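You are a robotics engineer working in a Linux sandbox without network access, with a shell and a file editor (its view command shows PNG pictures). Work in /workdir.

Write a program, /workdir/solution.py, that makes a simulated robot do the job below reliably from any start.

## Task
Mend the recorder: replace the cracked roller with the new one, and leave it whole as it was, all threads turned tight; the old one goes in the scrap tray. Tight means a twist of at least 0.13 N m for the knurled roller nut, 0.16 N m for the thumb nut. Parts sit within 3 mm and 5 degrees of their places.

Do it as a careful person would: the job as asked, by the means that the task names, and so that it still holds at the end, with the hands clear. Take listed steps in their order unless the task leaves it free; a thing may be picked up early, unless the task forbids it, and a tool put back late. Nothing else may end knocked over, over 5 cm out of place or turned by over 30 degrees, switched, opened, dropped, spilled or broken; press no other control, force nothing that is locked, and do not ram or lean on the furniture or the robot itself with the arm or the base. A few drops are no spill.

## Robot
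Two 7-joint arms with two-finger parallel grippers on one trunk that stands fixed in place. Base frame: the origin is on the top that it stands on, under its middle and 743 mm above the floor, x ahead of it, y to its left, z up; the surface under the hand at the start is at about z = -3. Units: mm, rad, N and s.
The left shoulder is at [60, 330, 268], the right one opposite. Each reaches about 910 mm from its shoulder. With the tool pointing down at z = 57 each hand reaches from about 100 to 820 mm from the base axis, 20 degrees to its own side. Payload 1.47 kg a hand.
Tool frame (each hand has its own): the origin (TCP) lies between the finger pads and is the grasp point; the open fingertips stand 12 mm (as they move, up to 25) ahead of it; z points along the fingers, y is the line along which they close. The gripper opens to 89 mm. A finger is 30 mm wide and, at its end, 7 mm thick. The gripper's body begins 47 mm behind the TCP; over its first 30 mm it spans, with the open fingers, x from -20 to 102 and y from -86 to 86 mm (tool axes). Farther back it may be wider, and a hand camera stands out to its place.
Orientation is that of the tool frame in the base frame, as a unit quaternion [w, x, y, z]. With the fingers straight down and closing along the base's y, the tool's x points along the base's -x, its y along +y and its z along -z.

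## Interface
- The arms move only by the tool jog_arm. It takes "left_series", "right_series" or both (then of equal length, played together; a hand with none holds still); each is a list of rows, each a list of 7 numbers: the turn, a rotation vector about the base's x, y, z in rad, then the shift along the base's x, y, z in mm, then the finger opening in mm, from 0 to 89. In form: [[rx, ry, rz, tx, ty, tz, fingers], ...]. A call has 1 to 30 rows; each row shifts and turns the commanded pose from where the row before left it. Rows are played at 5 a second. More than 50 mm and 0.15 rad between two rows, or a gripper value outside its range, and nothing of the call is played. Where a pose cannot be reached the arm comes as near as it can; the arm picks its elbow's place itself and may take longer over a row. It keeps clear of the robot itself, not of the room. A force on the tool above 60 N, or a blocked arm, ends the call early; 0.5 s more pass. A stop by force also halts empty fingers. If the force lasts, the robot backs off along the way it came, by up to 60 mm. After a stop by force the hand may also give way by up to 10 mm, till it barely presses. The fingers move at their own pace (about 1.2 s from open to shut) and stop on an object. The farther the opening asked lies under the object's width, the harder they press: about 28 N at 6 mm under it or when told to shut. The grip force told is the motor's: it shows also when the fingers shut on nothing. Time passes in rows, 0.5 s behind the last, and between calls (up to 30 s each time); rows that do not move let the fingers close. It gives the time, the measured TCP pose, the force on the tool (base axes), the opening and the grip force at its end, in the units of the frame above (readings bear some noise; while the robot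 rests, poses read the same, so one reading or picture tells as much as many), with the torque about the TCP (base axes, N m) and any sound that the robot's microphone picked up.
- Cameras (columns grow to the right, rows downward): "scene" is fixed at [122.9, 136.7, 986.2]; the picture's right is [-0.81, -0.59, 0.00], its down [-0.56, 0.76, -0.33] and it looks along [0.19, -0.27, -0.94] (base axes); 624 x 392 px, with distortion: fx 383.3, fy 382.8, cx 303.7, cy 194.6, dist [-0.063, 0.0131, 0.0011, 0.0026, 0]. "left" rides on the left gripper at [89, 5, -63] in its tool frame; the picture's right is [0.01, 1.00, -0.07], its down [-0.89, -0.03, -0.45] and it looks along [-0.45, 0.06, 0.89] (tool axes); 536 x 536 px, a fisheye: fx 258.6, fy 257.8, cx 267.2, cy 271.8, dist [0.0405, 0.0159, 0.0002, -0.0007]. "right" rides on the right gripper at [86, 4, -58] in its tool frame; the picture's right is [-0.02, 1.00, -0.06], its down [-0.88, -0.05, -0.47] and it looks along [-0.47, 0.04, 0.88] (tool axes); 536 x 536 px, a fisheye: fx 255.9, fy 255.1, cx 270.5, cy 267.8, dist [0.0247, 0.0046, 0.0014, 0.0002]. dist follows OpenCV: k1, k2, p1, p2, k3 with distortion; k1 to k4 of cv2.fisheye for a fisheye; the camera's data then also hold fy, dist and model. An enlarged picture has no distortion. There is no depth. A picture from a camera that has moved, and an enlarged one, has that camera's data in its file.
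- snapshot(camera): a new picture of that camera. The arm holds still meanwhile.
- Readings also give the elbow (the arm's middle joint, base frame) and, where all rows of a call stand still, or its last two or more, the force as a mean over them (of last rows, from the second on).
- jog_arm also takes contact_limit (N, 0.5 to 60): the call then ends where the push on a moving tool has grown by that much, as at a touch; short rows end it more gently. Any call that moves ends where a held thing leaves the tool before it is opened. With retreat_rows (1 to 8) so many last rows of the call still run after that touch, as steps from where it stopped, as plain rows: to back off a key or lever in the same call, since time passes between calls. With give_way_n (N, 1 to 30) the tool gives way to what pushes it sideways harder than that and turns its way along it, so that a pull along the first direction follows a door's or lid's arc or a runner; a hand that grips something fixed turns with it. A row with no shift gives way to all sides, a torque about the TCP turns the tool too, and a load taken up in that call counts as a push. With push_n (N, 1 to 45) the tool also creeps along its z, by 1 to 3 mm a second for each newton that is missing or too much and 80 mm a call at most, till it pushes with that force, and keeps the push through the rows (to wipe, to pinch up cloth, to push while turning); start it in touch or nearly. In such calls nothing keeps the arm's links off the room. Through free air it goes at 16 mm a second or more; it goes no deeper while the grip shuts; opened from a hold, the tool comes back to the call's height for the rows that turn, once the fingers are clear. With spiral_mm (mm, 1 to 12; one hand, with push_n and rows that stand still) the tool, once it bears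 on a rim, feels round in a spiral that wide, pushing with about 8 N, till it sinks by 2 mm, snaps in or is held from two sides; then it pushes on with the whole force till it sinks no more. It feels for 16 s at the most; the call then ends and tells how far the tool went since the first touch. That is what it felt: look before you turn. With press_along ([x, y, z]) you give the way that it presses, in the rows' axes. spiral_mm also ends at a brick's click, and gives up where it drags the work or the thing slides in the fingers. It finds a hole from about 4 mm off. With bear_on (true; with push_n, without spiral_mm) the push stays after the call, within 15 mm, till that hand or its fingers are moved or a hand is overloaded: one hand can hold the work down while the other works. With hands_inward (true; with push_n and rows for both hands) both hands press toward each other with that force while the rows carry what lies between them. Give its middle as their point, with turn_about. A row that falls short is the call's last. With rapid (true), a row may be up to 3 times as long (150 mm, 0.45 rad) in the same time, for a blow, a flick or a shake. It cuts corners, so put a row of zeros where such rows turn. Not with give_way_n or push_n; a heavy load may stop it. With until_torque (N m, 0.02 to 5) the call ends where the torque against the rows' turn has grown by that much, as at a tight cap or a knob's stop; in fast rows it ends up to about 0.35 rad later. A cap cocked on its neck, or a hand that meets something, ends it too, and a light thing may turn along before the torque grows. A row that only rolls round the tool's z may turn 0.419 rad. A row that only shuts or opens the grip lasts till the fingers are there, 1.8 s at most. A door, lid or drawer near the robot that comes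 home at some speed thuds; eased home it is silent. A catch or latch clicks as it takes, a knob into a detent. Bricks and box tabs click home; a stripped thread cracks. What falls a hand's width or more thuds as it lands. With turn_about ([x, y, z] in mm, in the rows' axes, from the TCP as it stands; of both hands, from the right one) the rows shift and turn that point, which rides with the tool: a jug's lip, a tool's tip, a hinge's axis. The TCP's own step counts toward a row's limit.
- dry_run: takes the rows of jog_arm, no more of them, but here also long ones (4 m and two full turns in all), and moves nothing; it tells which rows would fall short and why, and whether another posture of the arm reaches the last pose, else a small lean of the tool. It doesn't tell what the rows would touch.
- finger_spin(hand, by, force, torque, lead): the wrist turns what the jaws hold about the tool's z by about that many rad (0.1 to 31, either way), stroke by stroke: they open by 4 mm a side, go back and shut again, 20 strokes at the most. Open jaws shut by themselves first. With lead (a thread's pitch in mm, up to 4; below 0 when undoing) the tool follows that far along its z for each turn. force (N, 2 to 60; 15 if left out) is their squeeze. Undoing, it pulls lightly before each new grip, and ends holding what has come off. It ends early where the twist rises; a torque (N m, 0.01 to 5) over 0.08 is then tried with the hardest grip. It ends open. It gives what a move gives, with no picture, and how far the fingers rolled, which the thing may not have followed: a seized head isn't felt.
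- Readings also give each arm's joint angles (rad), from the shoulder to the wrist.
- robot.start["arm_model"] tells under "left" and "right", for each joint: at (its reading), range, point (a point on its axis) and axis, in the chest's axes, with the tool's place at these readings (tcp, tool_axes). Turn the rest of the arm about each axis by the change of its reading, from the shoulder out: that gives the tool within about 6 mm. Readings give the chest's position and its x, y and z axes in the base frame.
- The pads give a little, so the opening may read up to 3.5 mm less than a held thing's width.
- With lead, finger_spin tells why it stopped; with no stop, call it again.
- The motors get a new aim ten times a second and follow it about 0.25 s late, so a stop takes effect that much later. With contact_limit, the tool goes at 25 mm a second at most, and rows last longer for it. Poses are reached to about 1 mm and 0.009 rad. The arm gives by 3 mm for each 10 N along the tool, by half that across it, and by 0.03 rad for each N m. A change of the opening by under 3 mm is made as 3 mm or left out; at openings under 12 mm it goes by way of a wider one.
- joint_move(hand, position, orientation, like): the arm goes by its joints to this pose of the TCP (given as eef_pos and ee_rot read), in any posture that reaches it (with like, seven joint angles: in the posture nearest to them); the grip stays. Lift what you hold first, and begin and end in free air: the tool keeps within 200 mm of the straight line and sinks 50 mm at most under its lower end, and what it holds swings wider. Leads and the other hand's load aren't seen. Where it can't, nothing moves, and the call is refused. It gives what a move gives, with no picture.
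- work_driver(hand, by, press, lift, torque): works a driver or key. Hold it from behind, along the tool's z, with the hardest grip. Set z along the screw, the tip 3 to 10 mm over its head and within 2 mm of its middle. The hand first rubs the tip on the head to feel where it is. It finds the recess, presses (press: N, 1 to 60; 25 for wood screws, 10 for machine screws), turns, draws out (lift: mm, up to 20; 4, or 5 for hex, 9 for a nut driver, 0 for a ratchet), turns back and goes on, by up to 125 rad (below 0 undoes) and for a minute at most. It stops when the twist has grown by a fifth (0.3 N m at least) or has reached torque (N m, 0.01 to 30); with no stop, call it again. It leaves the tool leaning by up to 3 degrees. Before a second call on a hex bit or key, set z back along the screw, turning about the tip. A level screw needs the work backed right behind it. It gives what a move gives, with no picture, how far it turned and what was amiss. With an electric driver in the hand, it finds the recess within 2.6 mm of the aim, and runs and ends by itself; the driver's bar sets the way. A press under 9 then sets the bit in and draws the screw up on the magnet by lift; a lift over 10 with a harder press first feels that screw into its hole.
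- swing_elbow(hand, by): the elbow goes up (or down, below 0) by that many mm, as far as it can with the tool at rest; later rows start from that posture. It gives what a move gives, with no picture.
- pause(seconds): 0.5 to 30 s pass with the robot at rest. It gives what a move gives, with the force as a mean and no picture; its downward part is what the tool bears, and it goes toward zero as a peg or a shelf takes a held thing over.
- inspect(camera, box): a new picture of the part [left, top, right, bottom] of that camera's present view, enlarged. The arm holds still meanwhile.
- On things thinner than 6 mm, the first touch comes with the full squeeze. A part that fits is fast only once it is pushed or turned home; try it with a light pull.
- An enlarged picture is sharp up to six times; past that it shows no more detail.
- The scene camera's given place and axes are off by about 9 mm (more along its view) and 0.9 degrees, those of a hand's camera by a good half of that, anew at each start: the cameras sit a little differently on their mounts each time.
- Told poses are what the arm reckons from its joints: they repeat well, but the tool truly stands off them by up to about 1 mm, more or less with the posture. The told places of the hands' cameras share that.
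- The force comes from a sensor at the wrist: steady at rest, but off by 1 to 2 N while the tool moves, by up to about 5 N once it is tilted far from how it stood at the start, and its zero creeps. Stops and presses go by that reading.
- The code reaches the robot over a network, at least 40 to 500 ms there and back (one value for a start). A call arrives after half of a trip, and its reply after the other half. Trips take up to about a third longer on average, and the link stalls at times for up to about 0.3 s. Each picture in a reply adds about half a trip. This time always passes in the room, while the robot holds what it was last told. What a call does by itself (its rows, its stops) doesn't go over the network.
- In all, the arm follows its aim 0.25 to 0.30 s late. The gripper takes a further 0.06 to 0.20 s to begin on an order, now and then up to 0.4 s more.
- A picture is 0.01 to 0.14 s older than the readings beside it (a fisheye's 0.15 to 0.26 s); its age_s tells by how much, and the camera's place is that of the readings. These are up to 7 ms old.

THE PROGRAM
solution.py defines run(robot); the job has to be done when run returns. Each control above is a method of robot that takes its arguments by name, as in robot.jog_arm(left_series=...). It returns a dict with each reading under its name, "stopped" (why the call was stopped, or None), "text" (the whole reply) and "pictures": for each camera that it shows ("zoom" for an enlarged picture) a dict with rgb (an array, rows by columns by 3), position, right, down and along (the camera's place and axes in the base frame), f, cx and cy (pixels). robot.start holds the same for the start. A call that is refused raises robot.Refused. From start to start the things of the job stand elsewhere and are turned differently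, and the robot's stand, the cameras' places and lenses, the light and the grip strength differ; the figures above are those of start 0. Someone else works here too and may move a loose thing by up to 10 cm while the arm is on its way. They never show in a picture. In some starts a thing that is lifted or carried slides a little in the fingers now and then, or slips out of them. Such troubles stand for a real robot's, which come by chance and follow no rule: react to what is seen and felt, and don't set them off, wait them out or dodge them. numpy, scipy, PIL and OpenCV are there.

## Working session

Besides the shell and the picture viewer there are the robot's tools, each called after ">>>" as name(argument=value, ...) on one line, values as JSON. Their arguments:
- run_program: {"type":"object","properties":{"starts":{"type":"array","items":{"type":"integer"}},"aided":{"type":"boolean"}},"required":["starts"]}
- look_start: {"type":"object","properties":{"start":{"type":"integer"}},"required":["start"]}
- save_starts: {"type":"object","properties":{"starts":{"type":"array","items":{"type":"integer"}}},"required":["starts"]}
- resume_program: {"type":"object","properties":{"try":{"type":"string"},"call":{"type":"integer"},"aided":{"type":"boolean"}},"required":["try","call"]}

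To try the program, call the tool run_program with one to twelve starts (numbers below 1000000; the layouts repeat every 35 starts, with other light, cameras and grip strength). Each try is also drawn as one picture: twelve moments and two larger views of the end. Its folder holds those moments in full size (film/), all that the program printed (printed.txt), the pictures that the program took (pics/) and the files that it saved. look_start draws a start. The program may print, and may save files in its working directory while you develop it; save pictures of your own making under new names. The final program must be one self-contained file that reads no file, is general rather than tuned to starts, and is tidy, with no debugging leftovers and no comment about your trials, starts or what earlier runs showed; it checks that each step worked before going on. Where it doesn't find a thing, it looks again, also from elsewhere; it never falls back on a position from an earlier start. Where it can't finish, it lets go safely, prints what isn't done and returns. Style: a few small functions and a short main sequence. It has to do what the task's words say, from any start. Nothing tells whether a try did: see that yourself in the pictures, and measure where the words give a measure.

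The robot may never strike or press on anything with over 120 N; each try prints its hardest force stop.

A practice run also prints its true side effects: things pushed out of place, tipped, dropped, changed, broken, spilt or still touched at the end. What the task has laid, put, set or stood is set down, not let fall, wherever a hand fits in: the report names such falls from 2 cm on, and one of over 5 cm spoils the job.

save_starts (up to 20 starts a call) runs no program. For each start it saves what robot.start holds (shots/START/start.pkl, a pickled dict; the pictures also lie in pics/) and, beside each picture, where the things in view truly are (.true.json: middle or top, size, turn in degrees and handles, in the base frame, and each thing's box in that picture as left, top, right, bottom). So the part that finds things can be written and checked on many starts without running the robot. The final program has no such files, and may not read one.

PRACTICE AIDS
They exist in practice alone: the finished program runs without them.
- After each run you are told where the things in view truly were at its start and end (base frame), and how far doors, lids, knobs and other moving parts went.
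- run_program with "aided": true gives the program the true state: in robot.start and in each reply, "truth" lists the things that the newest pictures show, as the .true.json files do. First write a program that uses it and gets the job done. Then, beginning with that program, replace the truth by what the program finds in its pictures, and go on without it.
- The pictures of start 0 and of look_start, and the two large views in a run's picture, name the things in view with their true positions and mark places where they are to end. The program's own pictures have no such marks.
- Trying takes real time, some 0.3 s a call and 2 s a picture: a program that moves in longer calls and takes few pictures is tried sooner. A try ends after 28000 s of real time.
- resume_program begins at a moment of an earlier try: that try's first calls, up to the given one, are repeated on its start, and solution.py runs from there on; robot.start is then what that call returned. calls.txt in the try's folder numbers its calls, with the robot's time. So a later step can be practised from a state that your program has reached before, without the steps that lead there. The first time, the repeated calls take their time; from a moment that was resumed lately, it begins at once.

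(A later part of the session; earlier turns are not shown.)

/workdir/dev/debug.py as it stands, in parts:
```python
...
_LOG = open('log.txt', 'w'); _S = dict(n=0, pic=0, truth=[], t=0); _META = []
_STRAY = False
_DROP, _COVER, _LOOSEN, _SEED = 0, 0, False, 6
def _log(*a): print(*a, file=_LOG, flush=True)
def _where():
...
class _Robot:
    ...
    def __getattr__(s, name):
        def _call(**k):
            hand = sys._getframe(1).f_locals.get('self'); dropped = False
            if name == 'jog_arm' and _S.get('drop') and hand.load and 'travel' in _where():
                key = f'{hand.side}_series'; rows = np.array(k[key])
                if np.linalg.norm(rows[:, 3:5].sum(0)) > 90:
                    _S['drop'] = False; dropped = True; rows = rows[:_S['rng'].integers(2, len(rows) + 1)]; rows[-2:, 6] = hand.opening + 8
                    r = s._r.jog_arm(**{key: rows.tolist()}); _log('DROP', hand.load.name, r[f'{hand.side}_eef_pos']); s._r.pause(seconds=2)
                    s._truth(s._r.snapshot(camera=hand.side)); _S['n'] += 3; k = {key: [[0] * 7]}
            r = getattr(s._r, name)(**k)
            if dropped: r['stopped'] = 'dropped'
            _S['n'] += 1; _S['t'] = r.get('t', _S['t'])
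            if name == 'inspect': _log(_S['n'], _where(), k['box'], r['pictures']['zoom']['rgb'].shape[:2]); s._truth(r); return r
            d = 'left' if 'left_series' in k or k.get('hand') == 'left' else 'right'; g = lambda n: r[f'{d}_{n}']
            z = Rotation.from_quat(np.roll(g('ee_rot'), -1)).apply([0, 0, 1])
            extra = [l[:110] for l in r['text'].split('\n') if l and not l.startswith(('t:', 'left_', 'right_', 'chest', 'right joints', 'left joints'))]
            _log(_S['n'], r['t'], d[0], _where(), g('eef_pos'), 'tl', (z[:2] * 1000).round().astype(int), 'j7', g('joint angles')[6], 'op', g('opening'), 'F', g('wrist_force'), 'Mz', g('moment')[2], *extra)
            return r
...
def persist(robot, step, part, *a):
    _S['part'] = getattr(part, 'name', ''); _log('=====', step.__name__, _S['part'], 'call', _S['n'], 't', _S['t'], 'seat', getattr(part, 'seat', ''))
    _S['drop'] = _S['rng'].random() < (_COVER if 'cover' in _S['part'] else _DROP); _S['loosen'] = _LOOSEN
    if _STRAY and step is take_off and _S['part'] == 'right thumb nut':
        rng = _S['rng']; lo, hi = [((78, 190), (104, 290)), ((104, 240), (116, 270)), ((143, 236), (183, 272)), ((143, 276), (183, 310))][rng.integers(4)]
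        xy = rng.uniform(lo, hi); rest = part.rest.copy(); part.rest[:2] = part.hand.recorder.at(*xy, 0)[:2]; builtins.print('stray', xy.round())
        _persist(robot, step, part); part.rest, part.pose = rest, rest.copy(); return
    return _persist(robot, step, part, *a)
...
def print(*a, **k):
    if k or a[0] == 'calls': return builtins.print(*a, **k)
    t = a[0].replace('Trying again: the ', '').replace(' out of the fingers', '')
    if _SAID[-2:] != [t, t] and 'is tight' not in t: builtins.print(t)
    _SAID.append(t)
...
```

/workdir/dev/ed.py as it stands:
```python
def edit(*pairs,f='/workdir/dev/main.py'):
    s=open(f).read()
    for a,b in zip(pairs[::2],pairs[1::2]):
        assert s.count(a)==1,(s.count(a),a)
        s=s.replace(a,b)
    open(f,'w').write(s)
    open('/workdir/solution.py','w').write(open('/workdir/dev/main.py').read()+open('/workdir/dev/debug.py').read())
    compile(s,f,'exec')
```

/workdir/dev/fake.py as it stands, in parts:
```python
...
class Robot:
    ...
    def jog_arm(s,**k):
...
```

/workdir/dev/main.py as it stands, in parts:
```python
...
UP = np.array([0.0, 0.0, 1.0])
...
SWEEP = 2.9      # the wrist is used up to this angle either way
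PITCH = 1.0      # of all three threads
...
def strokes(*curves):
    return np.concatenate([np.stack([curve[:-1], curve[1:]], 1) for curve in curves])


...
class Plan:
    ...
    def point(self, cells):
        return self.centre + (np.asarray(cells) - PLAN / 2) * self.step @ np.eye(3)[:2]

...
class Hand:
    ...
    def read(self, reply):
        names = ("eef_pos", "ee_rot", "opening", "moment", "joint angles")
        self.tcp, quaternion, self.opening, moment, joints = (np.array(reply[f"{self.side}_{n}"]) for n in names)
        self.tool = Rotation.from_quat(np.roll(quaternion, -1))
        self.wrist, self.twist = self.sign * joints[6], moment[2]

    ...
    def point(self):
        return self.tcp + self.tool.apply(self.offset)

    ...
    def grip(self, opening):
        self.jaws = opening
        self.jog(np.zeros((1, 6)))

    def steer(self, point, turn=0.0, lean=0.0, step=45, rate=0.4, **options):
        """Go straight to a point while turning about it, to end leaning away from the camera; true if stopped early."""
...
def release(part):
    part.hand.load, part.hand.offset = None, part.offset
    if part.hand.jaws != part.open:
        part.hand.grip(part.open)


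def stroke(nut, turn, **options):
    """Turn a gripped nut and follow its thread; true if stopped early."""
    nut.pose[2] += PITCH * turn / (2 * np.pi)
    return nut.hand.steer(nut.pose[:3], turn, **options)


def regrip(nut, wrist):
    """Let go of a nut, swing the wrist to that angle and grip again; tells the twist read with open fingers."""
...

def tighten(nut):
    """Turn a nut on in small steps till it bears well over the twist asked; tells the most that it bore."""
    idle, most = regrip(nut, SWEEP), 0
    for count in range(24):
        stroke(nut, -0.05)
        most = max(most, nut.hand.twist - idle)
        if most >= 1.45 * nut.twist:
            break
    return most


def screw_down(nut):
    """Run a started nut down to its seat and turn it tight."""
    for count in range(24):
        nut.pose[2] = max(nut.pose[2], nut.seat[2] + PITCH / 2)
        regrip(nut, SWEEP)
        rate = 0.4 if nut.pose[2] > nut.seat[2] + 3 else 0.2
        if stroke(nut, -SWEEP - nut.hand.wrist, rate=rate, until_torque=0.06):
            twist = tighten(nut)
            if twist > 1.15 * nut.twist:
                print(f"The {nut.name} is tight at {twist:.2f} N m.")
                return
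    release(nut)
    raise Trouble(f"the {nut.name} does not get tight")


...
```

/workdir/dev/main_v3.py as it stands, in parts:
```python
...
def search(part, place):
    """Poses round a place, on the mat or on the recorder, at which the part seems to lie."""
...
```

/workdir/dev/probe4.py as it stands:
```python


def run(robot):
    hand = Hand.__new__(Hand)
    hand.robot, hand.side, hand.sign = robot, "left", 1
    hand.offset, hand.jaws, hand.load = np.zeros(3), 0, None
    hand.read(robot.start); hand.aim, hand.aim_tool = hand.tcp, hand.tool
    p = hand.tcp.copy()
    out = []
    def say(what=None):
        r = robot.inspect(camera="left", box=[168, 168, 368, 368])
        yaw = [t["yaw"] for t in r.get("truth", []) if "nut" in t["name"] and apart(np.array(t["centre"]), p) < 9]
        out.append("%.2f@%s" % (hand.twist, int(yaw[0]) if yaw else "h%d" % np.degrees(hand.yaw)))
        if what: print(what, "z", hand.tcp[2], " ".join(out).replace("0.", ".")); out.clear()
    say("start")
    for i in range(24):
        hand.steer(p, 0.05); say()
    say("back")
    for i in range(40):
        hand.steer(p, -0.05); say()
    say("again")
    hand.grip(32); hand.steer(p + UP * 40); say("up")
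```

>>> resume_program(try="030_start160", call=170, aided=true)

```text
start 160: the program ran to its end; ended at 381 s after 134 calls; force stops 0; side effects: none; picture: runs/045_start160/film.png
truly, at the start (base frame, mm): new roller middle [436.0, -88.0, 14.0], turned 91.0 degrees; head cover middle [287.0, 135.0, 103.0], turned -77.0 degrees; thumb nut middle [272.0, 202.0, 122.0], turned -77.0 degrees; thumb nut middle [302.0, 68.0, 122.0], turned -77.0 degrees; scrap tray top [515.0, -133.0, 10.0], turned 89.0 degrees; recorder middle [336.0, 146.0, 65.0], turned -77.0 degrees; recorder work board middle [341.0, 147.0, 0.0], turned -77.0 degrees; scrap tray middle [515.0, -133.0, 18.0], turned 89.0 degrees; leaflet middle [654.0, -38.0, 127.0], turned -77.0 degrees
truly, at the end (base frame, mm): new roller middle [436.0, -88.0, 14.0], turned 91.0 degrees; nylon washer middle [294.0, 106.0, 93.0], turned -77.0 degrees; head cover middle [295.0, 383.0, 19.0], turned -77.0 degrees; knurled roller nut middle [294.0, 106.0, 101.0], turned -77.0 degrees; thumb nut middle [386.0, 404.0, 12.0], turned 50.0 degrees; thumb nut middle [395.0, 366.0, 12.0], turned -161.0 degrees; cracked roller middle [294.0, 106.0, 82.0], turned -77.0 degrees; scrap tray top [515.0, -133.0, 10.0], turned 89.0 degrees; recorder middle [336.0, 145.0, 65.0], turned -77.0 degrees; recorder work board middle [341.0, 147.0, 0.0], turned -77.0 degrees; scrap tray middle [515.0, -133.0, 18.0], turned 89.0 degrees; leaflet middle [654.0, -38.0, 127.0], turned -77.0 degrees
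truly, parts that move: snare drum third tension screw turns from 0 (shut) to 360 (open) degrees: -0 at the start, -0 to -0 on the way, -0 at the end
start z 121.9 .01@-77
back z 121.8 -.11@-77 -.07@-77 -.05@-77 -.06@-77 -.11@-77 -.15@-77 -.19@-77 -.12@-77 -.12@-77 -.08@-77 -.09@-77 -.01@-77 -.06@-77 -.06@-77 -.10@-77 -.14@-77 -.16@-77 -.14@-77 -.15@-77 -.13@-77 -.12@-77 -.11@-77 -.09@-77 -.07@-77 -.07@-77
again z 121.7 .19@-77 .16@-77 .13@-77 .13@-77 .12@-77 .11@-77 .10@-77 .12@-77 .16@-77 .19@-77 .16@-77 .18@-77 .16@-77 .14@-77 .13@-77 .12@-77 .09@-77 .09@-77 .13@-77 .18@-77 .18@-77 .19@-77 .16@-77 .16@-77 .13@-77 .09@-77 .09@-77 .08@-77 .13@-77 .18@-77 .21@-77 .18@-77 .16@-77 .16@-77 .13@-77 .11@-77 .10@-77 .10@-77 .12@-77 .14@-77 .14@-77
up z 162.0 .01@-77
```

```bash
cd /workdir && python3 - <<'EOF'
s = open('dev/probe4.py').read()
a = s.index('    say("start")')
s = s[:a] + '''    say("start")
    hand.grip(32); hand.steer(p, -3.0); hand.grip(0); hand.steer(p, 3.5); say("back")
    p = p + [-0.3, -1.2, -5.5]
    hand.grip(32); hand.steer(p, 0.06); say("idle"); hand.grip(0)
    for i in range(24):
        hand.steer(p, -0.05); say()
    say("rubbing")
    hand.grip(32); hand.steer(p + UP * 40); say("up")
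'''
open('dev/probe5.py', 'w').write(s)
EOF
cat dev/main.py dev/probe5.py > solution.py
python3 - <<'EOF'
import glob, re, numpy as np, collections
rows = collections.defaultdict(list); strokes = collections.defaultdict(list)
for f in sorted(glob.glob('/workdir/runs/0[23]*/log.txt')):
    k = None; part = None; zs = []; n = 0
    for l in list(open(f)) + ['===== end x']:
        if l.startswith('CAL left'): k = float(l.split()[-1])
        if l.startswith('====='):
            if zs and k:
                w, h = (19.2, 11.1) if 'roller' in part else (23.3, 13.1)
                off = np.sqrt(55**2 - (w*k/2-9)**2) - 30 + (2.5 - h) * k
                rows['roller' in part].append(zs[-1] - off - seat)
            if n and step == 'take_off': strokes['roller' in part].append((n, f[14:-8]))
            zs = []; n = 0; part = l; step = l.split()[1]
            m = re.search(r'seat \[(.*?)\]', l); seat = float(m.group(1).split()[2]) if m else None
        m = re.match(r'(\d+) (\S+) l (\S+) \[(.*?)\]', l)
        if m and 'tighten>stroke' in m.group(3): zs.append(float(m.group(4).split(',')[2]))
        if m and 'unscrew>stroke' in m.group(3): n += 1
for key, v in rows.items(): print('roller' if key else 'thumb', len(v), 'grip height over seat', np.percentile(v, [0, 2, 10, 50, 90, 100]).round(1))
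for key, v in strokes.items(): print('roller' if key else 'thumb', sorted(collections.Counter(x[0] for x in v).items()), sorted(v)[-5:])
EOF
```

```text
Traceback (most recent call last):
  File "<stdin>", line 9, in <module>
TypeError: argument of type 'NoneType' is not iterable
```

>>> resume_program(try="033_start232", call=730, aided=true)

```text
start 232: the program ran to its end; ended at 1628 s after 62 calls; force stops 0; side effects: none; picture: runs/046_start232/film.png
truly, at the start (base frame, mm): new roller middle [333.0, -247.0, 18.0], turned 141.0 degrees; head cover middle [273.0, 22.0, 110.0], turned -95.0 degrees; thumb nut middle [279.0, 94.0, 130.0], turned -95.0 degrees; thumb nut middle [267.0, -49.0, 130.0], turned -95.0 degrees; scrap tray top [404.0, -283.0, 14.0], turned 95.0 degrees; recorder middle [325.0, 18.0, 71.0], turned -95.0 degrees; leaflet middle [571.0, -255.0, 130.0], turned -95.0 degrees; scrap tray middle [404.0, -283.0, 21.0], turned 95.0 degrees; recorder work board middle [329.0, 18.0, 3.0], turned -95.0 degrees
truly, at the end (base frame, mm): head cover middle [273.0, 21.0, 110.0], turned -95.0 degrees; thumb nut middle [280.0, 92.0, 130.0], turned 116.0 degrees; thumb nut middle [267.0, -50.0, 130.0], turned 34.0 degrees; cracked roller middle [406.0, -283.0, 22.0], turned -5.0 degrees; scrap tray top [405.0, -283.0, 14.0], turned 95.0 degrees; recorder middle [325.0, 16.0, 71.0], turned -95.0 degrees; recorder work board middle [330.0, 17.0, 3.0], turned -95.0 degrees; scrap tray middle [405.0, -283.0, 21.0], turned 95.0 degrees; leaflet middle [571.0, -255.0, 130.0], turned -95.0 degrees; music stand desk middle [717.0, -649.0, 259.0], turned to 0.0 degrees (shut 0.0, open 55.0)
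truly, parts that move: music stand desk turns from 0 (shut) to 55 (open) degrees: 0 at the start, 0 to 0 on the way, 0 at the end
start z 150.7 -.23@-99
back z 151.0 .03@102
idle z 147.6 -.07@102
rubbing z 148.3 .07@99 .06@96 .08@94 .08@91 .08@88 .15@85 .12@82 .14@79 .17@77 .16@74 .19@71 .21@68 .23@65 .17@63 .17@59 .17@57 .15@54 .16@51 .16@48 .17@45 .18@43 .20@40 .17@37 .16@34 .16@34
up z 186.0 .01@34
```

```bash
cd /workdir && cp dev/main.py solution.py; cat > dev/clear.py <<'EOF'
import glob, re, sys, numpy as np, collections
rows = collections.defaultdict(list); strokes = collections.defaultdict(list); fz = []
for f in sorted(sum((glob.glob(f'/workdir/runs/{p}*/log.txt') for p in sys.argv[1:]), [])):
    k = None; part = ''; zs = []; n = 0; step = ''; seat = None
    for l in list(open(f)) + ['===== end x']:
        if l.startswith('CAL left'): k = float(l.split()[-1])
        if l.startswith('====='):
            if zs and k and seat:
                w, h = (19.2, 11.1) if 'roller' in part else (23.3, 13.1)
                off = np.sqrt(55**2 - (w*k/2-9)**2) - 30 + (2.5 - h) * k
                rows['roller' in part].append((zs[-1] - off - seat, f[14:-8]))
            if n and step == 'take_off': strokes['roller' in part].append((n, f[14:-8]))
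            zs = []; n = 0; part = l; step = l.split()[1]
            m = re.search(r'seat \[(.*?)\]', l); seat = float(m.group(1).split()[2]) if m else None
        m = re.match(r'(\d+) (\S+) l (\S+) \[(.*?)\]', l)
        if m and 'tighten>stroke' in m.group(3): zs.append(float(m.group(4).split(',')[2]))
        if m and 'unscrew>stroke' in m.group(3): n += 1
for key, v in rows.items(): print('roller' if key else 'thumb', len(v), 'grip height over seat', np.percentile([x[0] for x in v], [0, 2, 10, 50, 90, 100]).round(1), [x[1] for x in sorted(v)[:4]])
for key, v in strokes.items(): print('roller' if key else 'thumb', sorted(collections.Counter(x[0] for x in v).items()), sorted(v)[-5:])
EOF
python3 dev/clear.py 02 03; sed -n '/===== take_off roller nut/,/===== take_off washer/p' runs/030_start160/log.txt | grep -E "unscrew>(stroke|feel)" | cut -c1-170
```

```text
roller 50 grip height over seat [-0.8 -0.7 -0.6  0.1  0.9  2. ] ['025_start11', '020_start28', '030_start157', '031_start208']
thumb 90 grip height over seat [-2.  -0.9 -0.7 -0.   1.2  2.9] ['020_start25', '027_start105', '020_start27', '030_start157']
thumb [(6, 15), (7, 72), (8, 38), (9, 23)] [(9, '030_start152'), (9, '030_start156'), (9, '031_start200'), (9, '031_start200'), (9, '031_start206')]
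roller [(6, 15), (7, 26), (8, 19), (9, 4), (10, 1)] [(9, '023_start9'), (9, '024_start0'), (9, '025_start11'), (9, '030_start157'), (10, '023_start0')]
171 313.9 l take_off>pick_up>seize>unscrew>stroke>steer [292.8, 107.9, 123.2] tl [0 4] j7 2.307 op 17.9 F [-5.3, 5.0, 4.4] Mz -0.02
175 323.9 l take_off>pick_up>seize>unscrew>stroke>steer [294.0, 106.8, 124.4] tl [ 2 -1] j7 2.295 op 17.6 F [-0.6, 1.0, 3.5] Mz -0.01
179 333.4 l take_off>pick_up>seize>unscrew>stroke>steer [293.8, 107.0, 124.5] tl [ 3 -3] j7 2.304 op 17.9 F [0.3, 0.2, 0.4] Mz 0.01
183 343.9 l take_off>pick_up>seize>unscrew>stroke>steer [293.6, 107.0, 125.9] tl [ 3 -3] j7 2.306 op 17.9 F [0.5, -0.1, -0.1] Mz -0.01
187 354.5 l take_off>pick_up>seize>unscrew>stroke>steer [294.0, 106.8, 127.2] tl [ 3 -3] j7 2.313 op 17.6 F [-2.0, 0.7, 4.5] Mz 0.0
188 356.1 l take_off>pick_up>seize>unscrew>feel [293.9, 106.9, 127.2] tl [ 3 -3] j7 2.307 op 17.6 F [-0.2, -0.4, 0.1] Mz 0.0 stopped in row 4 (left hand): the force on th
192 365.3 l take_off>pick_up>seize>unscrew>stroke>steer [293.6, 106.9, 126.9] tl [ 3 -3] j7 2.295 op 17.9 F [0.2, 0.3, 0.7] Mz 0.0
193 366.3 l take_off>pick_up>seize>unscrew>feel [293.6, 106.9, 126.9] tl [ 5 -4] j7 2.293 op 17.9 F [-0.1, -0.2, 0.1] Mz -0.01 stopped in row 2 (left hand): the force on 
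197 376.8 l take_off>pick_up>seize>unscrew>stroke>steer [293.5, 106.8, 127.8] tl [ 3 -3] j7 2.304 op 17.9 F [1.1, -0.9, -2.5] Mz 0.02
198 378.0 l take_off>pick_up>seize>unscrew>feel [293.5, 106.8, 127.8] tl [ 3 -3] j7 2.304 op 17.9 F [-0.8, 0.2, 0.2] Mz 0.01 stopped in row 3 (left hand): the force on th
202 387.9 l take_off>pick_up>seize>unscrew>stroke>steer [293.7, 106.3, 128.0] tl [ 4 -2] j7 2.3 op 17.9 F [-0.7, 0.3, 0.1] Mz 0.01
203 389.7 l take_off>pick_up>seize>unscrew>feel [293.8, 106.7, 133.8] tl [ 6 -2] j7 2.3 op 17.9 F [-0.1, -0.3, -0.1] Mz 0.01
```

```bash
cd /workdir && python3 - <<'EOF'
s = open('dev/probe4.py').read()
a = s.index('    say("start")')
s = s[:a] + '''    say("start")
    hand.grip(32); hand.steer(p, 0.1); hand.grip(0)
    for i in range(24):
        hand.steer(p, -0.05); say()
        if hand.twist > 0.24: break
    hand.grip(32); say("tight"); hand.grip(0)
    hand.steer(p, 1.0); say("back")
    hand.grip(32); hand.steer(p + UP * 40); say("up")
'''
open('dev/probe5.py', 'w').write(s)
EOF
cat dev/main.py dev/probe5.py > solution.py
```

```text
(no output)
```

>>> resume_program(try="033_start232", call=730, aided=true)

```text
start 232: the program ran to its end; ended at 1577 s after 14 calls; force stops 0; side effects: reeler thumb1 was turned back after it was tightened; picture: runs/047_start232/film.png
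truly, at the start (base frame, mm): new roller middle [333.0, -247.0, 18.0], turned 141.0 degrees; head cover middle [273.0, 22.0, 110.0], turned -95.0 degrees; thumb nut middle [279.0, 94.0, 130.0], turned -95.0 degrees; thumb nut middle [267.0, -49.0, 130.0], turned -95.0 degrees; scrap tray top [404.0, -283.0, 14.0], turned 95.0 degrees; recorder middle [325.0, 18.0, 71.0], turned -95.0 degrees; leaflet middle [571.0, -255.0, 130.0], turned -95.0 degrees; scrap tray middle [404.0, -283.0, 21.0], turned 95.0 degrees; recorder work board middle [329.0, 18.0, 3.0], turned -95.0 degrees
truly, at the end (base frame, mm): head cover middle [272.0, 22.0, 110.0], turned -95.0 degrees; thumb nut middle [279.0, 93.0, 130.0], turned 116.0 degrees; thumb nut middle [266.0, -50.0, 130.0], turned -41.0 degrees; cracked roller middle [405.0, -283.0, 22.0], turned -5.0 degrees; scrap tray top [404.0, -283.0, 14.0], turned 95.0 degrees; recorder middle [324.0, 17.0, 71.0], turned -95.0 degrees; recorder work board middle [329.0, 17.0, 3.0], turned -95.0 degrees; scrap tray middle [404.0, -283.0, 21.0], turned 95.0 degrees; leaflet middle [571.0, -255.0, 130.0], turned -95.0 degrees; music stand desk middle [717.0, -649.0, 259.0], turned to 0.0 degrees (shut 0.0, open 55.0)
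truly, parts that move: music stand desk turns from 0 (shut) to 55 (open) degrees: 0 at the start, 0 to 0 on the way, 0 at the end
start z 150.7 -.23@-99
tight z 150.5 .30@-99 .02@-99
back z 150.7 .02@-41
up z 191.0 .01@-41
```

```bash
cd /workdir && cat dev/ed.py; python3 - <<'EOF'
s = open('dev/main.py').read()
old = s[s.index('def tighten(nut):'):s.index('def screw_down(nut):')]
new = '''def tighten(nut):
    """Turn a nut on in small steps till it bears well over the twist asked; tells the most that it bore.

    Fingertips that rub on what lies under the nut would read as a twist too, so it counts only while they are clear.
    """
    hand, most = nut.hand, 0
    release(nut)
    hand.aim, nut.pose[2] = hand.tcp, max(nut.pose[2], nut.seat[2] + PITCH)
    idle = regrip(nut, SWEEP)
    for count in range(24):
        stroke(nut, -0.05)
        if hand.point[2] > nut.seat[2] - nut.spare / 3:
            most = max(most, hand.twist - idle)
        if most >= 1.45 * nut.twist:
            break
    return most


'''
open('dev/main.py', 'w').write(s.replace(old, new))
d = open('dev/debug.py').read()
d = d.replace("_STRAY = False\n", "_STRAY = False\n_JERK = 0.5\n")
d = d.replace("            if dropped: r['stopped'] = 'dropped'\n", """            if dropped: r['stopped'] = 'dropped'
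            if 'until_torque' in k and r['stopped'] and _S.get('jerk'):
                _S['jerk'] = False; s._r.jog_arm(left_series=[[0] * 6 + [33]]); s._r.jog_arm(left_series=[[0, 0, -0.1, 0, 0, 0, 33]] * 8)
                s._r.jog_arm(left_series=[[0] * 7]); r = s._r.jog_arm(left_series=[[0, 0, 0.1, 0, 0, 0, 0]] * int(_S['rng'].integers(8, 20))); _S['n'] += 4
                r = dict(r, stopped='jerk', left_eef_pos=list(np.add(r['left_eef_pos'], [0.3, 1.2, 5]).round(1).tolist())); _log('JERK'); builtins.print('jerk', _S['part'])
""")
d = d.replace("_S['loosen'] = _LOOSEN\n", "_S['loosen'] = _LOOSEN; _S['jerk'] = _S['rng'].random() < _JERK\n")
open('dev/debug.py', 'w').write(d)
EOF
cp dev/main.py dev/main_v9.py; cat dev/main.py dev/debug.py > solution.py; python3 -m py_compile solution.py; python3 dev/fake.py | tail -5; cat dev/main.py dev/debug.py > solution.py; awk 'length>120' dev/main.py
```

```text
def edit(*pairs,f='/workdir/dev/main.py'):
    s=open(f).read()
    for a,b in zip(pairs[::2],pairs[1::2]):
        assert s.count(a)==1,(s.count(a),a)
        s=s.replace(a,b)
    open(f,'w').write(s)
    open('/workdir/solution.py','w').write(open('/workdir/dev/main.py').read()+open('/workdir/dev/debug.py').read())
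    compile(s,f,'exec')
The roller nut is tight at 0.30 N m.
The left thumb nut is tight at 0.30 N m.
The right thumb nut is tight at 0.30 N m.
The recorder is mended.
365
```

>>> run_program(starts=[160,162,202,203,232,157,1000,1010], aided=true)

```text
start 160: the program ran to its end; ended at 1196 s after 722 calls; force stops 0; side effects: none; picture: runs/048_start160/film.png
truly, at the start (base frame, mm): new roller middle [436.0, -88.0, 14.0], turned 91.0 degrees; head cover middle [287.0, 135.0, 103.0], turned -77.0 degrees; thumb nut middle [272.0, 202.0, 122.0], turned -77.0 degrees; thumb nut middle [302.0, 68.0, 122.0], turned -77.0 degrees; scrap tray top [515.0, -133.0, 10.0], turned 89.0 degrees; recorder middle [336.0, 146.0, 65.0], turned -77.0 degrees; recorder work board middle [341.0, 147.0, 0.0], turned -77.0 degrees; scrap tray middle [515.0, -133.0, 18.0], turned 89.0 degrees; leaflet middle [654.0, -38.0, 127.0], turned -77.0 degrees
truly, at the end (base frame, mm): new roller middle [293.0, 107.0, 82.0], turned 52.0 degrees; head cover middle [287.0, 134.0, 103.0], turned -77.0 degrees; thumb nut middle [271.0, 203.0, 122.0], turned -167.0 degrees; thumb nut middle [302.0, 68.0, 122.0], turned -32.0 degrees; cracked roller middle [518.0, -133.0, 19.0], turned 3.0 degrees; scrap tray top [515.0, -133.0, 10.0], turned 89.0 degrees; recorder middle [335.0, 146.0, 65.0], turned -77.0 degrees; recorder work board middle [340.0, 147.0, 0.0], turned -77.0 degrees
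truly, parts that move: snare drum third tension screw turns from 0 (shut) to 360 (open) degrees: -0 at the start, -0 to -0 on the way, -0 at the end; snare drum second tension screw turns from 0 (shut) to 360 (open) degrees: -0 at the start, -0 to -0 on the way, -0 at the end; music stand desk turns from 0 (shut) to 55 (open) degrees: 0 at the start, 0 to 0 on the way, 0 at the end
jerk roller nut
jerk right thumb nut
The recorder is mended.
calls 722 t 1196.1 real 2802

start 162: the program ran to its end; ended at 1427 s after 803 calls; force stops 0; side effects: none; picture: runs/048_start162/film.png
truly, at the start (base frame, mm): new roller middle [333.0, -247.0, 18.0], turned 141.0 degrees; head cover middle [273.0, 22.0, 110.0], turned -95.0 degrees; thumb nut middle [279.0, 94.0, 130.0], turned -95.0 degrees; thumb nut middle [267.0, -49.0, 130.0], turned -95.0 degrees; scrap tray top [404.0, -283.0, 14.0], turned 95.0 degrees; scrap tray middle [404.0, -283.0, 21.0], turned 95.0 degrees; leaflet middle [571.0, -255.0, 130.0], turned -95.0 degrees; recorder middle [325.0, 18.0, 71.0], turned -95.0 degrees; recorder work board middle [329.0, 18.0, 3.0], turned -95.0 degrees
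truly, at the end (base frame, mm): new roller middle [270.0, -8.0, 88.0], turned -27.0 degrees; head cover middle [273.0, 21.0, 110.0], turned -95.0 degrees; thumb nut middle [279.0, 94.0, 130.0], turned -39.0 degrees; thumb nut middle [266.0, -49.0, 130.0], turned 108.0 degrees; cracked roller middle [404.0, -284.0, 22.0], turned -5.0 degrees; scrap tray top [404.0, -283.0, 14.0], turned 95.0 degrees; scrap tray middle [404.0, -283.0, 21.0], turned 95.0 degrees; leaflet middle [571.0, -255.0, 130.0], turned -95.0 degrees; snare drum second tension screw middle [349.0, 581.0, -39.0], turned to -0.0 degrees (shut 0.0, open 360.0); music stand desk middle [717.0, -649.0, 259.0], turned to 0.0 degrees (shut 0.0, open 55.0)
truly, parts that move: music stand desk turns from 0 (shut) to 55 (open) degrees: 0 at the start, 0 to 0 on the way, 0 at the end; snare drum second tension screw turns from 0 (shut) to 360 (open) degrees: -0 at the start, -0 to -0 on the way, -0 at the end; snare drum third tension screw turns from 0 (shut) to 360 (open) degrees: -0 at the start, -0 to -0 on the way, -0 at the end; snare drum fourth tension screw turns from 0 (shut) to 360 (open) degrees: -0 at the start, -0 to -0 on the way, -0 at the end; microphone stand boom turns from 0 (shut) to 50 (open) degrees: -0 at the start, -0 to -0 on the way, -0 at the end
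jerk left thumb nut
right thumb nut slipped.
right thumb nut had to be turned over.
right thumb nut had to be turned over.
The recorder is mended.
calls 803 t 1427.1 real 2912

start 202: the program ran to its end; ended at 1050 s after 664 calls; force stops 0; side effects: none; picture: runs/048_start202/film.png
truly, at the start (base frame, mm): new roller middle [351.0, -147.0, 18.0], turned 180.0 degrees; head cover middle [275.0, 103.0, 108.0], turned -94.0 degrees; thumb nut middle [280.0, 172.0, 127.0], turned -94.0 degrees; thumb nut middle [270.0, 33.0, 127.0], turned -94.0 degrees; scrap tray top [421.0, -206.0, 13.0], turned 86.0 degrees; recorder middle [325.0, 99.0, 69.0], turned -94.0 degrees; leaflet middle [577.0, -169.0, 131.0], turned -94.0 degrees; scrap tray middle [421.0, -206.0, 20.0], turned 86.0 degrees; recorder work board middle [330.0, 99.0, 4.0], turned -94.0 degrees
truly, at the end (base frame, mm): new roller middle [273.0, 71.0, 86.0], turned 109.0 degrees; head cover middle [275.0, 100.0, 108.0], turned -94.0 degrees; thumb nut middle [280.0, 170.0, 127.0], turned 86.0 degrees; thumb nut middle [270.0, 31.0, 127.0], turned 112.0 degrees; cracked roller middle [422.0, -208.0, 22.0], turned -4.0 degrees; scrap tray top [421.0, -206.0, 13.0], turned 86.0 degrees; scrap tray middle [421.0, -206.0, 20.0], turned 86.0 degrees; leaflet middle [577.0, -169.0, 131.0], turned -94.0 degrees; music stand desk middle [729.0, -561.0, 260.0], turned to 0.0 degrees (shut 0.0, open 55.0); recorder middle [325.0, 97.0, 69.0], turned -94.0 degrees
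truly, parts that move: music stand desk turns from 0 (shut) to 55 (open) degrees: 0 at the start, 0 to 0 on the way, 0 at the end; snare drum third tension screw turns from 0 (shut) to 360 (open) degrees: -0 at the start, -0 to -0 on the way, -0 at the end; snare drum second tension screw turns from 0 (shut) to 360 (open) degrees: -0 at the start, -0 to -0 on the way, -0 at the end; snare drum first tension screw turns from 0 (shut) to 360 (open) degrees: -0 at the start, -0 to -0 on the way, -0 at the end
jerk right thumb nut
The recorder is mended.
calls 664 t 1050.3 real 2451

start 203: the program ran to its end; ended at 1367 s after 779 calls; force stops 0; side effects: none; picture: runs/048_start203/film.png
truly, at the start (base frame, mm): new roller middle [352.0, -228.0, 14.0], turned 157.0 degrees; head cover middle [297.0, 45.0, 104.0], turned -98.0 degrees; thumb nut middle [306.0, 115.0, 123.0], turned -98.0 degrees; thumb nut middle [288.0, -24.0, 123.0], turned -98.0 degrees; scrap tray top [417.0, -285.0, 10.0], turned 70.0 degrees; recorder middle [347.0, 39.0, 65.0], turned -98.0 degrees; recorder work board middle [352.0, 38.0, 0.0], turned -98.0 degrees; leaflet middle [581.0, -245.0, 127.0], turned -98.0 degrees; scrap tray middle [417.0, -285.0, 17.0], turned 70.0 degrees
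truly, at the end (base frame, mm): new roller middle [293.0, 15.0, 83.0], turned 98.0 degrees; head cover middle [297.0, 42.0, 104.0], turned -98.0 degrees; thumb nut middle [306.0, 112.0, 123.0], turned 46.0 degrees; thumb nut middle [288.0, -26.0, 123.0], turned 48.0 degrees; cracked roller middle [419.0, -287.0, 18.0], turned -8.0 degrees; scrap tray top [417.0, -285.0, 10.0], turned 70.0 degrees; scrap tray middle [417.0, -285.0, 17.0], turned 70.0 degrees; leaflet middle [581.0, -245.0, 127.0], turned -98.0 degrees; music stand desk middle [709.0, -645.0, 256.0], turned to 0.0 degrees (shut 0.0, open 55.0); snare drum second tension screw middle [397.0, 600.0, -42.0], turned to -0.0 degrees (shut 0.0, open 360.0)
truly, parts that move: music stand desk turns from 0 (shut) to 55 (open) degrees: 0 at the start, 0 to 0 on the way, 0 at the end; snare drum second tension screw turns from 0 (shut) to 360 (open) degrees: -0 at the start, -0 to -0 on the way, -0 at the end; snare drum third tension screw turns from 0 (shut) to 360 (open) degrees: -0 at the start, -0 to -0 on the way, -0 at the end; snare drum fourth tension screw turns from 0 (shut) to 360 (open) degrees: -0 at the start, -0 to -0 on the way, -0 at the end
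right hand did not get to [293.  15. 127.].
jerk roller nut
jerk right thumb nut
The recorder is mended.
calls 779 t 1366.9 real 3084

start 232: the program ran to its end; ended at 1363 s after 650 calls; force stops 0; side effects: none; picture: runs/048_start232/film.png
truly, at the start (base frame, mm): new roller middle [333.0, -247.0, 18.0], turned 141.0 degrees; head cover middle [273.0, 22.0, 110.0], turned -95.0 degrees; thumb nut middle [279.0, 94.0, 130.0], turned -95.0 degrees; thumb nut middle [267.0, -49.0, 130.0], turned -95.0 degrees; scrap tray top [404.0, -283.0, 14.0], turned 95.0 degrees; recorder middle [325.0, 18.0, 71.0], turned -95.0 degrees; leaflet middle [571.0, -255.0, 130.0], turned -95.0 degrees; scrap tray middle [404.0, -283.0, 21.0], turned 95.0 degrees; recorder work board middle [329.0, 18.0, 3.0], turned -95.0 degrees
truly, at the end (base frame, mm): new roller middle [270.0, -8.0, 88.0], turned -139.0 degrees; head cover middle [273.0, 20.0, 110.0], turned -95.0 degrees; thumb nut middle [279.0, 93.0, 130.0], turned -41.0 degrees; thumb nut middle [266.0, -50.0, 130.0], turned -69.0 degrees; cracked roller middle [406.0, -284.0, 22.0], turned -15.0 degrees; scrap tray top [404.0, -283.0, 14.0], turned 95.0 degrees; scrap tray middle [404.0, -283.0, 21.0], turned 95.0 degrees; leaflet middle [571.0, -255.0, 130.0], turned -95.0 degrees; snare drum second tension screw middle [349.0, 581.0, -39.0], turned to -0.0 degrees (shut 0.0, open 360.0); music stand desk middle [717.0, -649.0, 259.0], turned to 0.0 degrees (shut 0.0, open 55.0)
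truly, parts that move: music stand desk turns from 0 (shut) to 55 (open) degrees: 0 at the start, 0 to 0 on the way, 0 at the end; snare drum second tension screw turns from 0 (shut) to 360 (open) degrees: -0 at the start, -0 to -0 on the way, -0 at the end; snare drum third tension screw turns from 0 (shut) to 360 (open) degrees: -0 at the start, -0 to -0 on the way, -0 at the end; snare drum fourth tension screw turns from 0 (shut) to 360 (open) degrees: -0 at the start, -0 to -0 on the way, -0 at the end
cracked roller slipped.
jerk right thumb nut
The recorder is mended.
calls 650 t 1362.6 real 2971

start 157: the program ran to its end; ended at 1109 s after 630 calls; force stops 0; side effects: none; picture: runs/048_start157/film.png
truly, at the start (base frame, mm): new roller middle [422.0, -102.0, 10.0], turned -74.0 degrees; head cover middle [317.0, 123.0, 97.0], turned -84.0 degrees; thumb nut middle [310.0, 189.0, 115.0], turned -84.0 degrees; thumb nut middle [324.0, 56.0, 115.0], turned -84.0 degrees; scrap tray top [500.0, -157.0, 6.0], turned 97.0 degrees; recorder middle [365.0, 128.0, 59.0], turned -84.0 degrees; recorder work board middle [370.0, 128.0, -4.0], turned -84.0 degrees; scrap tray middle [500.0, -157.0, 12.0], turned 97.0 degrees; leaflet middle [659.0, -93.0, 123.0], turned -84.0 degrees
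truly, at the end (base frame, mm): new roller middle [320.0, 94.0, 76.0], turned -114.0 degrees; head cover middle [317.0, 120.0, 97.0], turned -84.0 degrees; thumb nut middle [310.0, 188.0, 115.0], turned -129.0 degrees; thumb nut middle [324.0, 55.0, 115.0], turned -9.0 degrees; cracked roller middle [501.0, -158.0, 14.0], turned 6.0 degrees; scrap tray top [500.0, -157.0, 6.0], turned 97.0 degrees; recorder middle [365.0, 126.0, 59.0], turned -84.0 degrees; scrap tray middle [500.0, -157.0, 12.0], turned 97.0 degrees; recorder work board middle [370.0, 128.0, -4.0], turned -84.0 degrees
truly, parts that move: snare drum third tension screw turns from 0 (shut) to 360 (open) degrees: -0 at the start, -0 to -0 on the way, -0 at the end; snare drum second tension screw turns from 0 (shut) to 360 (open) degrees: -0 at the start, -0 to -0 on the way, -0 at the end; music stand desk turns from 0 (shut) to 55 (open) degrees: 0 at the start, 0 to 0 on the way, 0 at the end
The recorder is mended.
calls 630 t 1109.0 real 2480

start 1000: the program ran to its end; ended at 1221 s after 738 calls; force stops 0; side effects: none; picture: runs/048_start1000/film.png
truly, at the start (base frame, mm): new roller middle [436.0, -88.0, 14.0], turned 91.0 degrees; head cover middle [287.0, 135.0, 103.0], turned -77.0 degrees; thumb nut middle [272.0, 202.0, 122.0], turned -77.0 degrees; thumb nut middle [302.0, 68.0, 122.0], turned -77.0 degrees; scrap tray top [515.0, -133.0, 10.0], turned 89.0 degrees; recorder middle [336.0, 146.0, 65.0], turned -77.0 degrees; recorder work board middle [341.0, 147.0, 0.0], turned -77.0 degrees; scrap tray middle [515.0, -133.0, 18.0], turned 89.0 degrees; leaflet middle [654.0, -38.0, 127.0], turned -77.0 degrees
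truly, at the end (base frame, mm): new roller middle [293.0, 106.0, 82.0], turned 22.0 degrees; head cover middle [286.0, 133.0, 103.0], turned -77.0 degrees; thumb nut middle [271.0, 202.0, 122.0], turned 164.0 degrees; thumb nut middle [302.0, 67.0, 122.0], turned -43.0 degrees; cracked roller middle [519.0, -135.0, 19.0], turned 11.0 degrees; scrap tray top [515.0, -133.0, 10.0], turned 89.0 degrees; recorder middle [335.0, 146.0, 65.0], turned -77.0 degrees; recorder work board middle [340.0, 147.0, 0.0], turned -77.0 degrees
truly, parts that move: snare drum third tension screw turns from 0 (shut) to 360 (open) degrees: -0 at the start, -0 to -0 on the way, -0 at the end; snare drum second tension screw turns from 0 (shut) to 360 (open) degrees: -0 at the start, -0 to -0 on the way, -0 at the end; music stand desk turns from 0 (shut) to 55 (open) degrees: 0 at the start, 0 to 0 on the way, 0 at the end
right thumb nut slipped.
jerk left thumb nut
The recorder is mended.
calls 738 t 1220.5 real 2770

start 1010: the program ran to its end; ended at 1317 s after 998 calls; force stops 0; side effects: none; picture: runs/048_start1010/film.png
truly, at the start (base frame, mm): new roller middle [420.0, -88.0, 20.0], turned 147.0 degrees; head cover middle [292.0, 139.0, 112.0], turned -79.0 degrees; thumb nut middle [279.0, 208.0, 131.0], turned -79.0 degrees; thumb nut middle [305.0, 69.0, 131.0], turned -79.0 degrees; scrap tray top [500.0, -117.0, 16.0], turned -74.0 degrees; recorder middle [342.0, 148.0, 72.0], turned -79.0 degrees; scrap tray middle [500.0, -117.0, 24.0], turned -74.0 degrees; recorder work board middle [347.0, 149.0, 6.0], turned -79.0 degrees; leaflet middle [653.0, -48.0, 133.0], turned -79.0 degrees
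truly, at the end (base frame, mm): new roller middle [44.0, 249.0, 8.0], turned -5.0 degrees; nylon washer middle [390.0, 491.0, 14.0], turned -79.0 degrees; head cover middle [272.0, 388.0, 25.0], turned -79.0 degrees; knurled roller nut middle [398.0, 451.0, 17.0], turned -124.0 degrees; thumb nut middle [405.0, 411.0, 18.0], turned 42.0 degrees; thumb nut middle [412.0, 371.0, 18.0], turned -146.0 degrees; cracked roller middle [501.0, -117.0, 24.0], turned 11.0 degrees; scrap tray top [500.0, -117.0, 16.0], turned -74.0 degrees; recorder middle [342.0, 147.0, 72.0], turned -79.0 degrees; recorder work board middle [347.0, 149.0, 6.0], turned -79.0 degrees
truly, parts that move: snare drum third tension screw turns from 0 (shut) to 360 (open) degrees: -0 at the start, -0 to -0 on the way, -0 at the end; snare drum second tension screw turns from 0 (shut) to 360 (open) degrees: -0 at the start, -0 to -0 on the way, -0 at the end; snare drum fourth tension screw turns from 0 (shut) to 360 (open) degrees: -0 at the start, -0 to -0 on the way, -0 at the end; music stand desk turns from 0 (shut) to 55 (open) degrees: 0 at the start, 0 to 0 on the way, 0 at the end; microphone stand boom turns from 0 (shut) to 50 (open) degrees: -0 at the start, -0 to -0 on the way, -0 at the end
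right thumb nut slipped.
fingers missed the right thumb nut.
new roller slipped.
fingers missed the new roller.
new roller was not found.
fingers missed the new roller.
fingers missed the new roller.
fingers cannot get down beside the new roller.
fingers cannot get down beside the new roller.
right hand did not get to [ 89. 204. 250.].
right hand did not get to [ 89. 204. 250.].
The recorder is not mended: the right hand did not get to [ 90. 204. 250.]. Not done: right thumb nut, left thumb nut, head cover, roller nut, washer, new roller.
calls 998 t 1316.8 real 2491
```

```bash
cd /workdir && cp dev/main.py solution.py; python3 dev/clear.py 048; grep -n -B7 -A1 "TROUBLE" runs/048_start203/log.txt | grep -v TRUE | cut -c1-250; echo; grep -n -E "TROUBLE|TRUE new roller|=====" runs/048_start1010/log.txt | sed -n '/put_on new/,$p' | cut -c1-130 | head -50
```

```text
roller 7 grip height over seat [0.7 0.7 0.7 1.2 1.3 1.4] ['048_start157', '048_start162', '048_start203', '048_start202']
thumb 14 grip height over seat [0.4 0.4 0.6 0.9 1.6 1.7] ['048_start157', '048_start1000', '048_start160', '048_start202']
thumb [(6, 1), (7, 12), (8, 3)] [(7, '048_start232'), (7, '048_start232'), (8, '048_start1000'), (8, '048_start1010'), (8, '048_start160')]
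roller [(6, 1), (7, 3), (8, 3), (9, 1)] [(7, '048_start203'), (8, '048_start1000'), (8, '048_start1010'), (8, '048_start160'), (9, '048_start157')]
380-300 put_on>check_hold>spot>best_fit>scout>look [142, 266, 335, 424] (536, 536)
381-   fit 48 [294.03  14.   122.66] d [-0.24 -0.85 -1.05] ang [80.4  0.  -0.1] score 0.76
382-301 572.4 r put_on>slide_home>feel [294.0, 15.1, 122.5] tl [-1  2] j7 -0.459 op 29.9 F [-0.1, 0.0, -0.4] Mz -0.01 stopped in row 9 (right hand): the force on the tool changed by as much as was asked; the commanded pose now l
383-302 575.2 r put_on>slide_home [293.9, 15.2, 109.5] tl [-1  2] j7 -0.466 op 29.9 F [0.0, 0.0, -0.5] Mz -0.01
384-303 593.2 r put_on>slide_home [293.5, 14.7, 102.2] tl [6 5] j7 -0.487 op 29.9 F [1.4, 3.3, 9.4] Mz -0.03 the right tool went since the first touch: [-0.5, -0.6, 0.1]
385-304 594.8 r put_on>release>grip [293.4, 14.6, 102.1] tl [6 5] j7 -0.487 op 40.0 F [-0.1, 0.2, -0.5] Mz -0.01
386-305 595.8 r put_on>look_closely>hover>travel>move>steer [290.6, 10.9, 130.3] tl [ -9 -14] j7 -0.478 op 40.0 F [-0.1, 0.1, -0.7] Mz -0.01
387:TROUBLE the right hand did not get to [293.  15. 127.]
388-306 596.9 r put_on>take_off>pick_up>seize>locate>look_closely>hover>travel>move>steer [289.6, 8.5, 134.3] tl [ -8 -12] j7 -0.476 op 40.0 F [0.0, 0.3, -0.6] Mz -0.02

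414:===== put_on new roller call 333 t 585.3 seat [297.64 109.29  99.08   0.18   0.     0.  ]
442:TROUBLE the new roller slipped out of the fingers
445:      TRUE new roller [44.0, 249.0, 8.0] yaw -5.0 tilt 0 [0.0, 17.0]
644:TROUBLE the fingers missed the new roller
808:TROUBLE the new roller was not found
906:TROUBLE the fingers missed the new roller
952:TROUBLE the fingers missed the new roller
1140:TROUBLE the fingers missed the new roller
1218:TROUBLE the fingers cannot get down beside the new roller
1253:TROUBLE the fingers cannot get down beside the new roller
1276:TROUBLE the right hand did not get to [ 89. 204. 250.]
1298:TROUBLE the right hand did not get to [ 89. 204. 250.]
1320:TROUBLE the right hand did not get to [ 89. 204. 250.]
1342:TROUBLE the right hand did not get to [ 90. 204. 250.]
```

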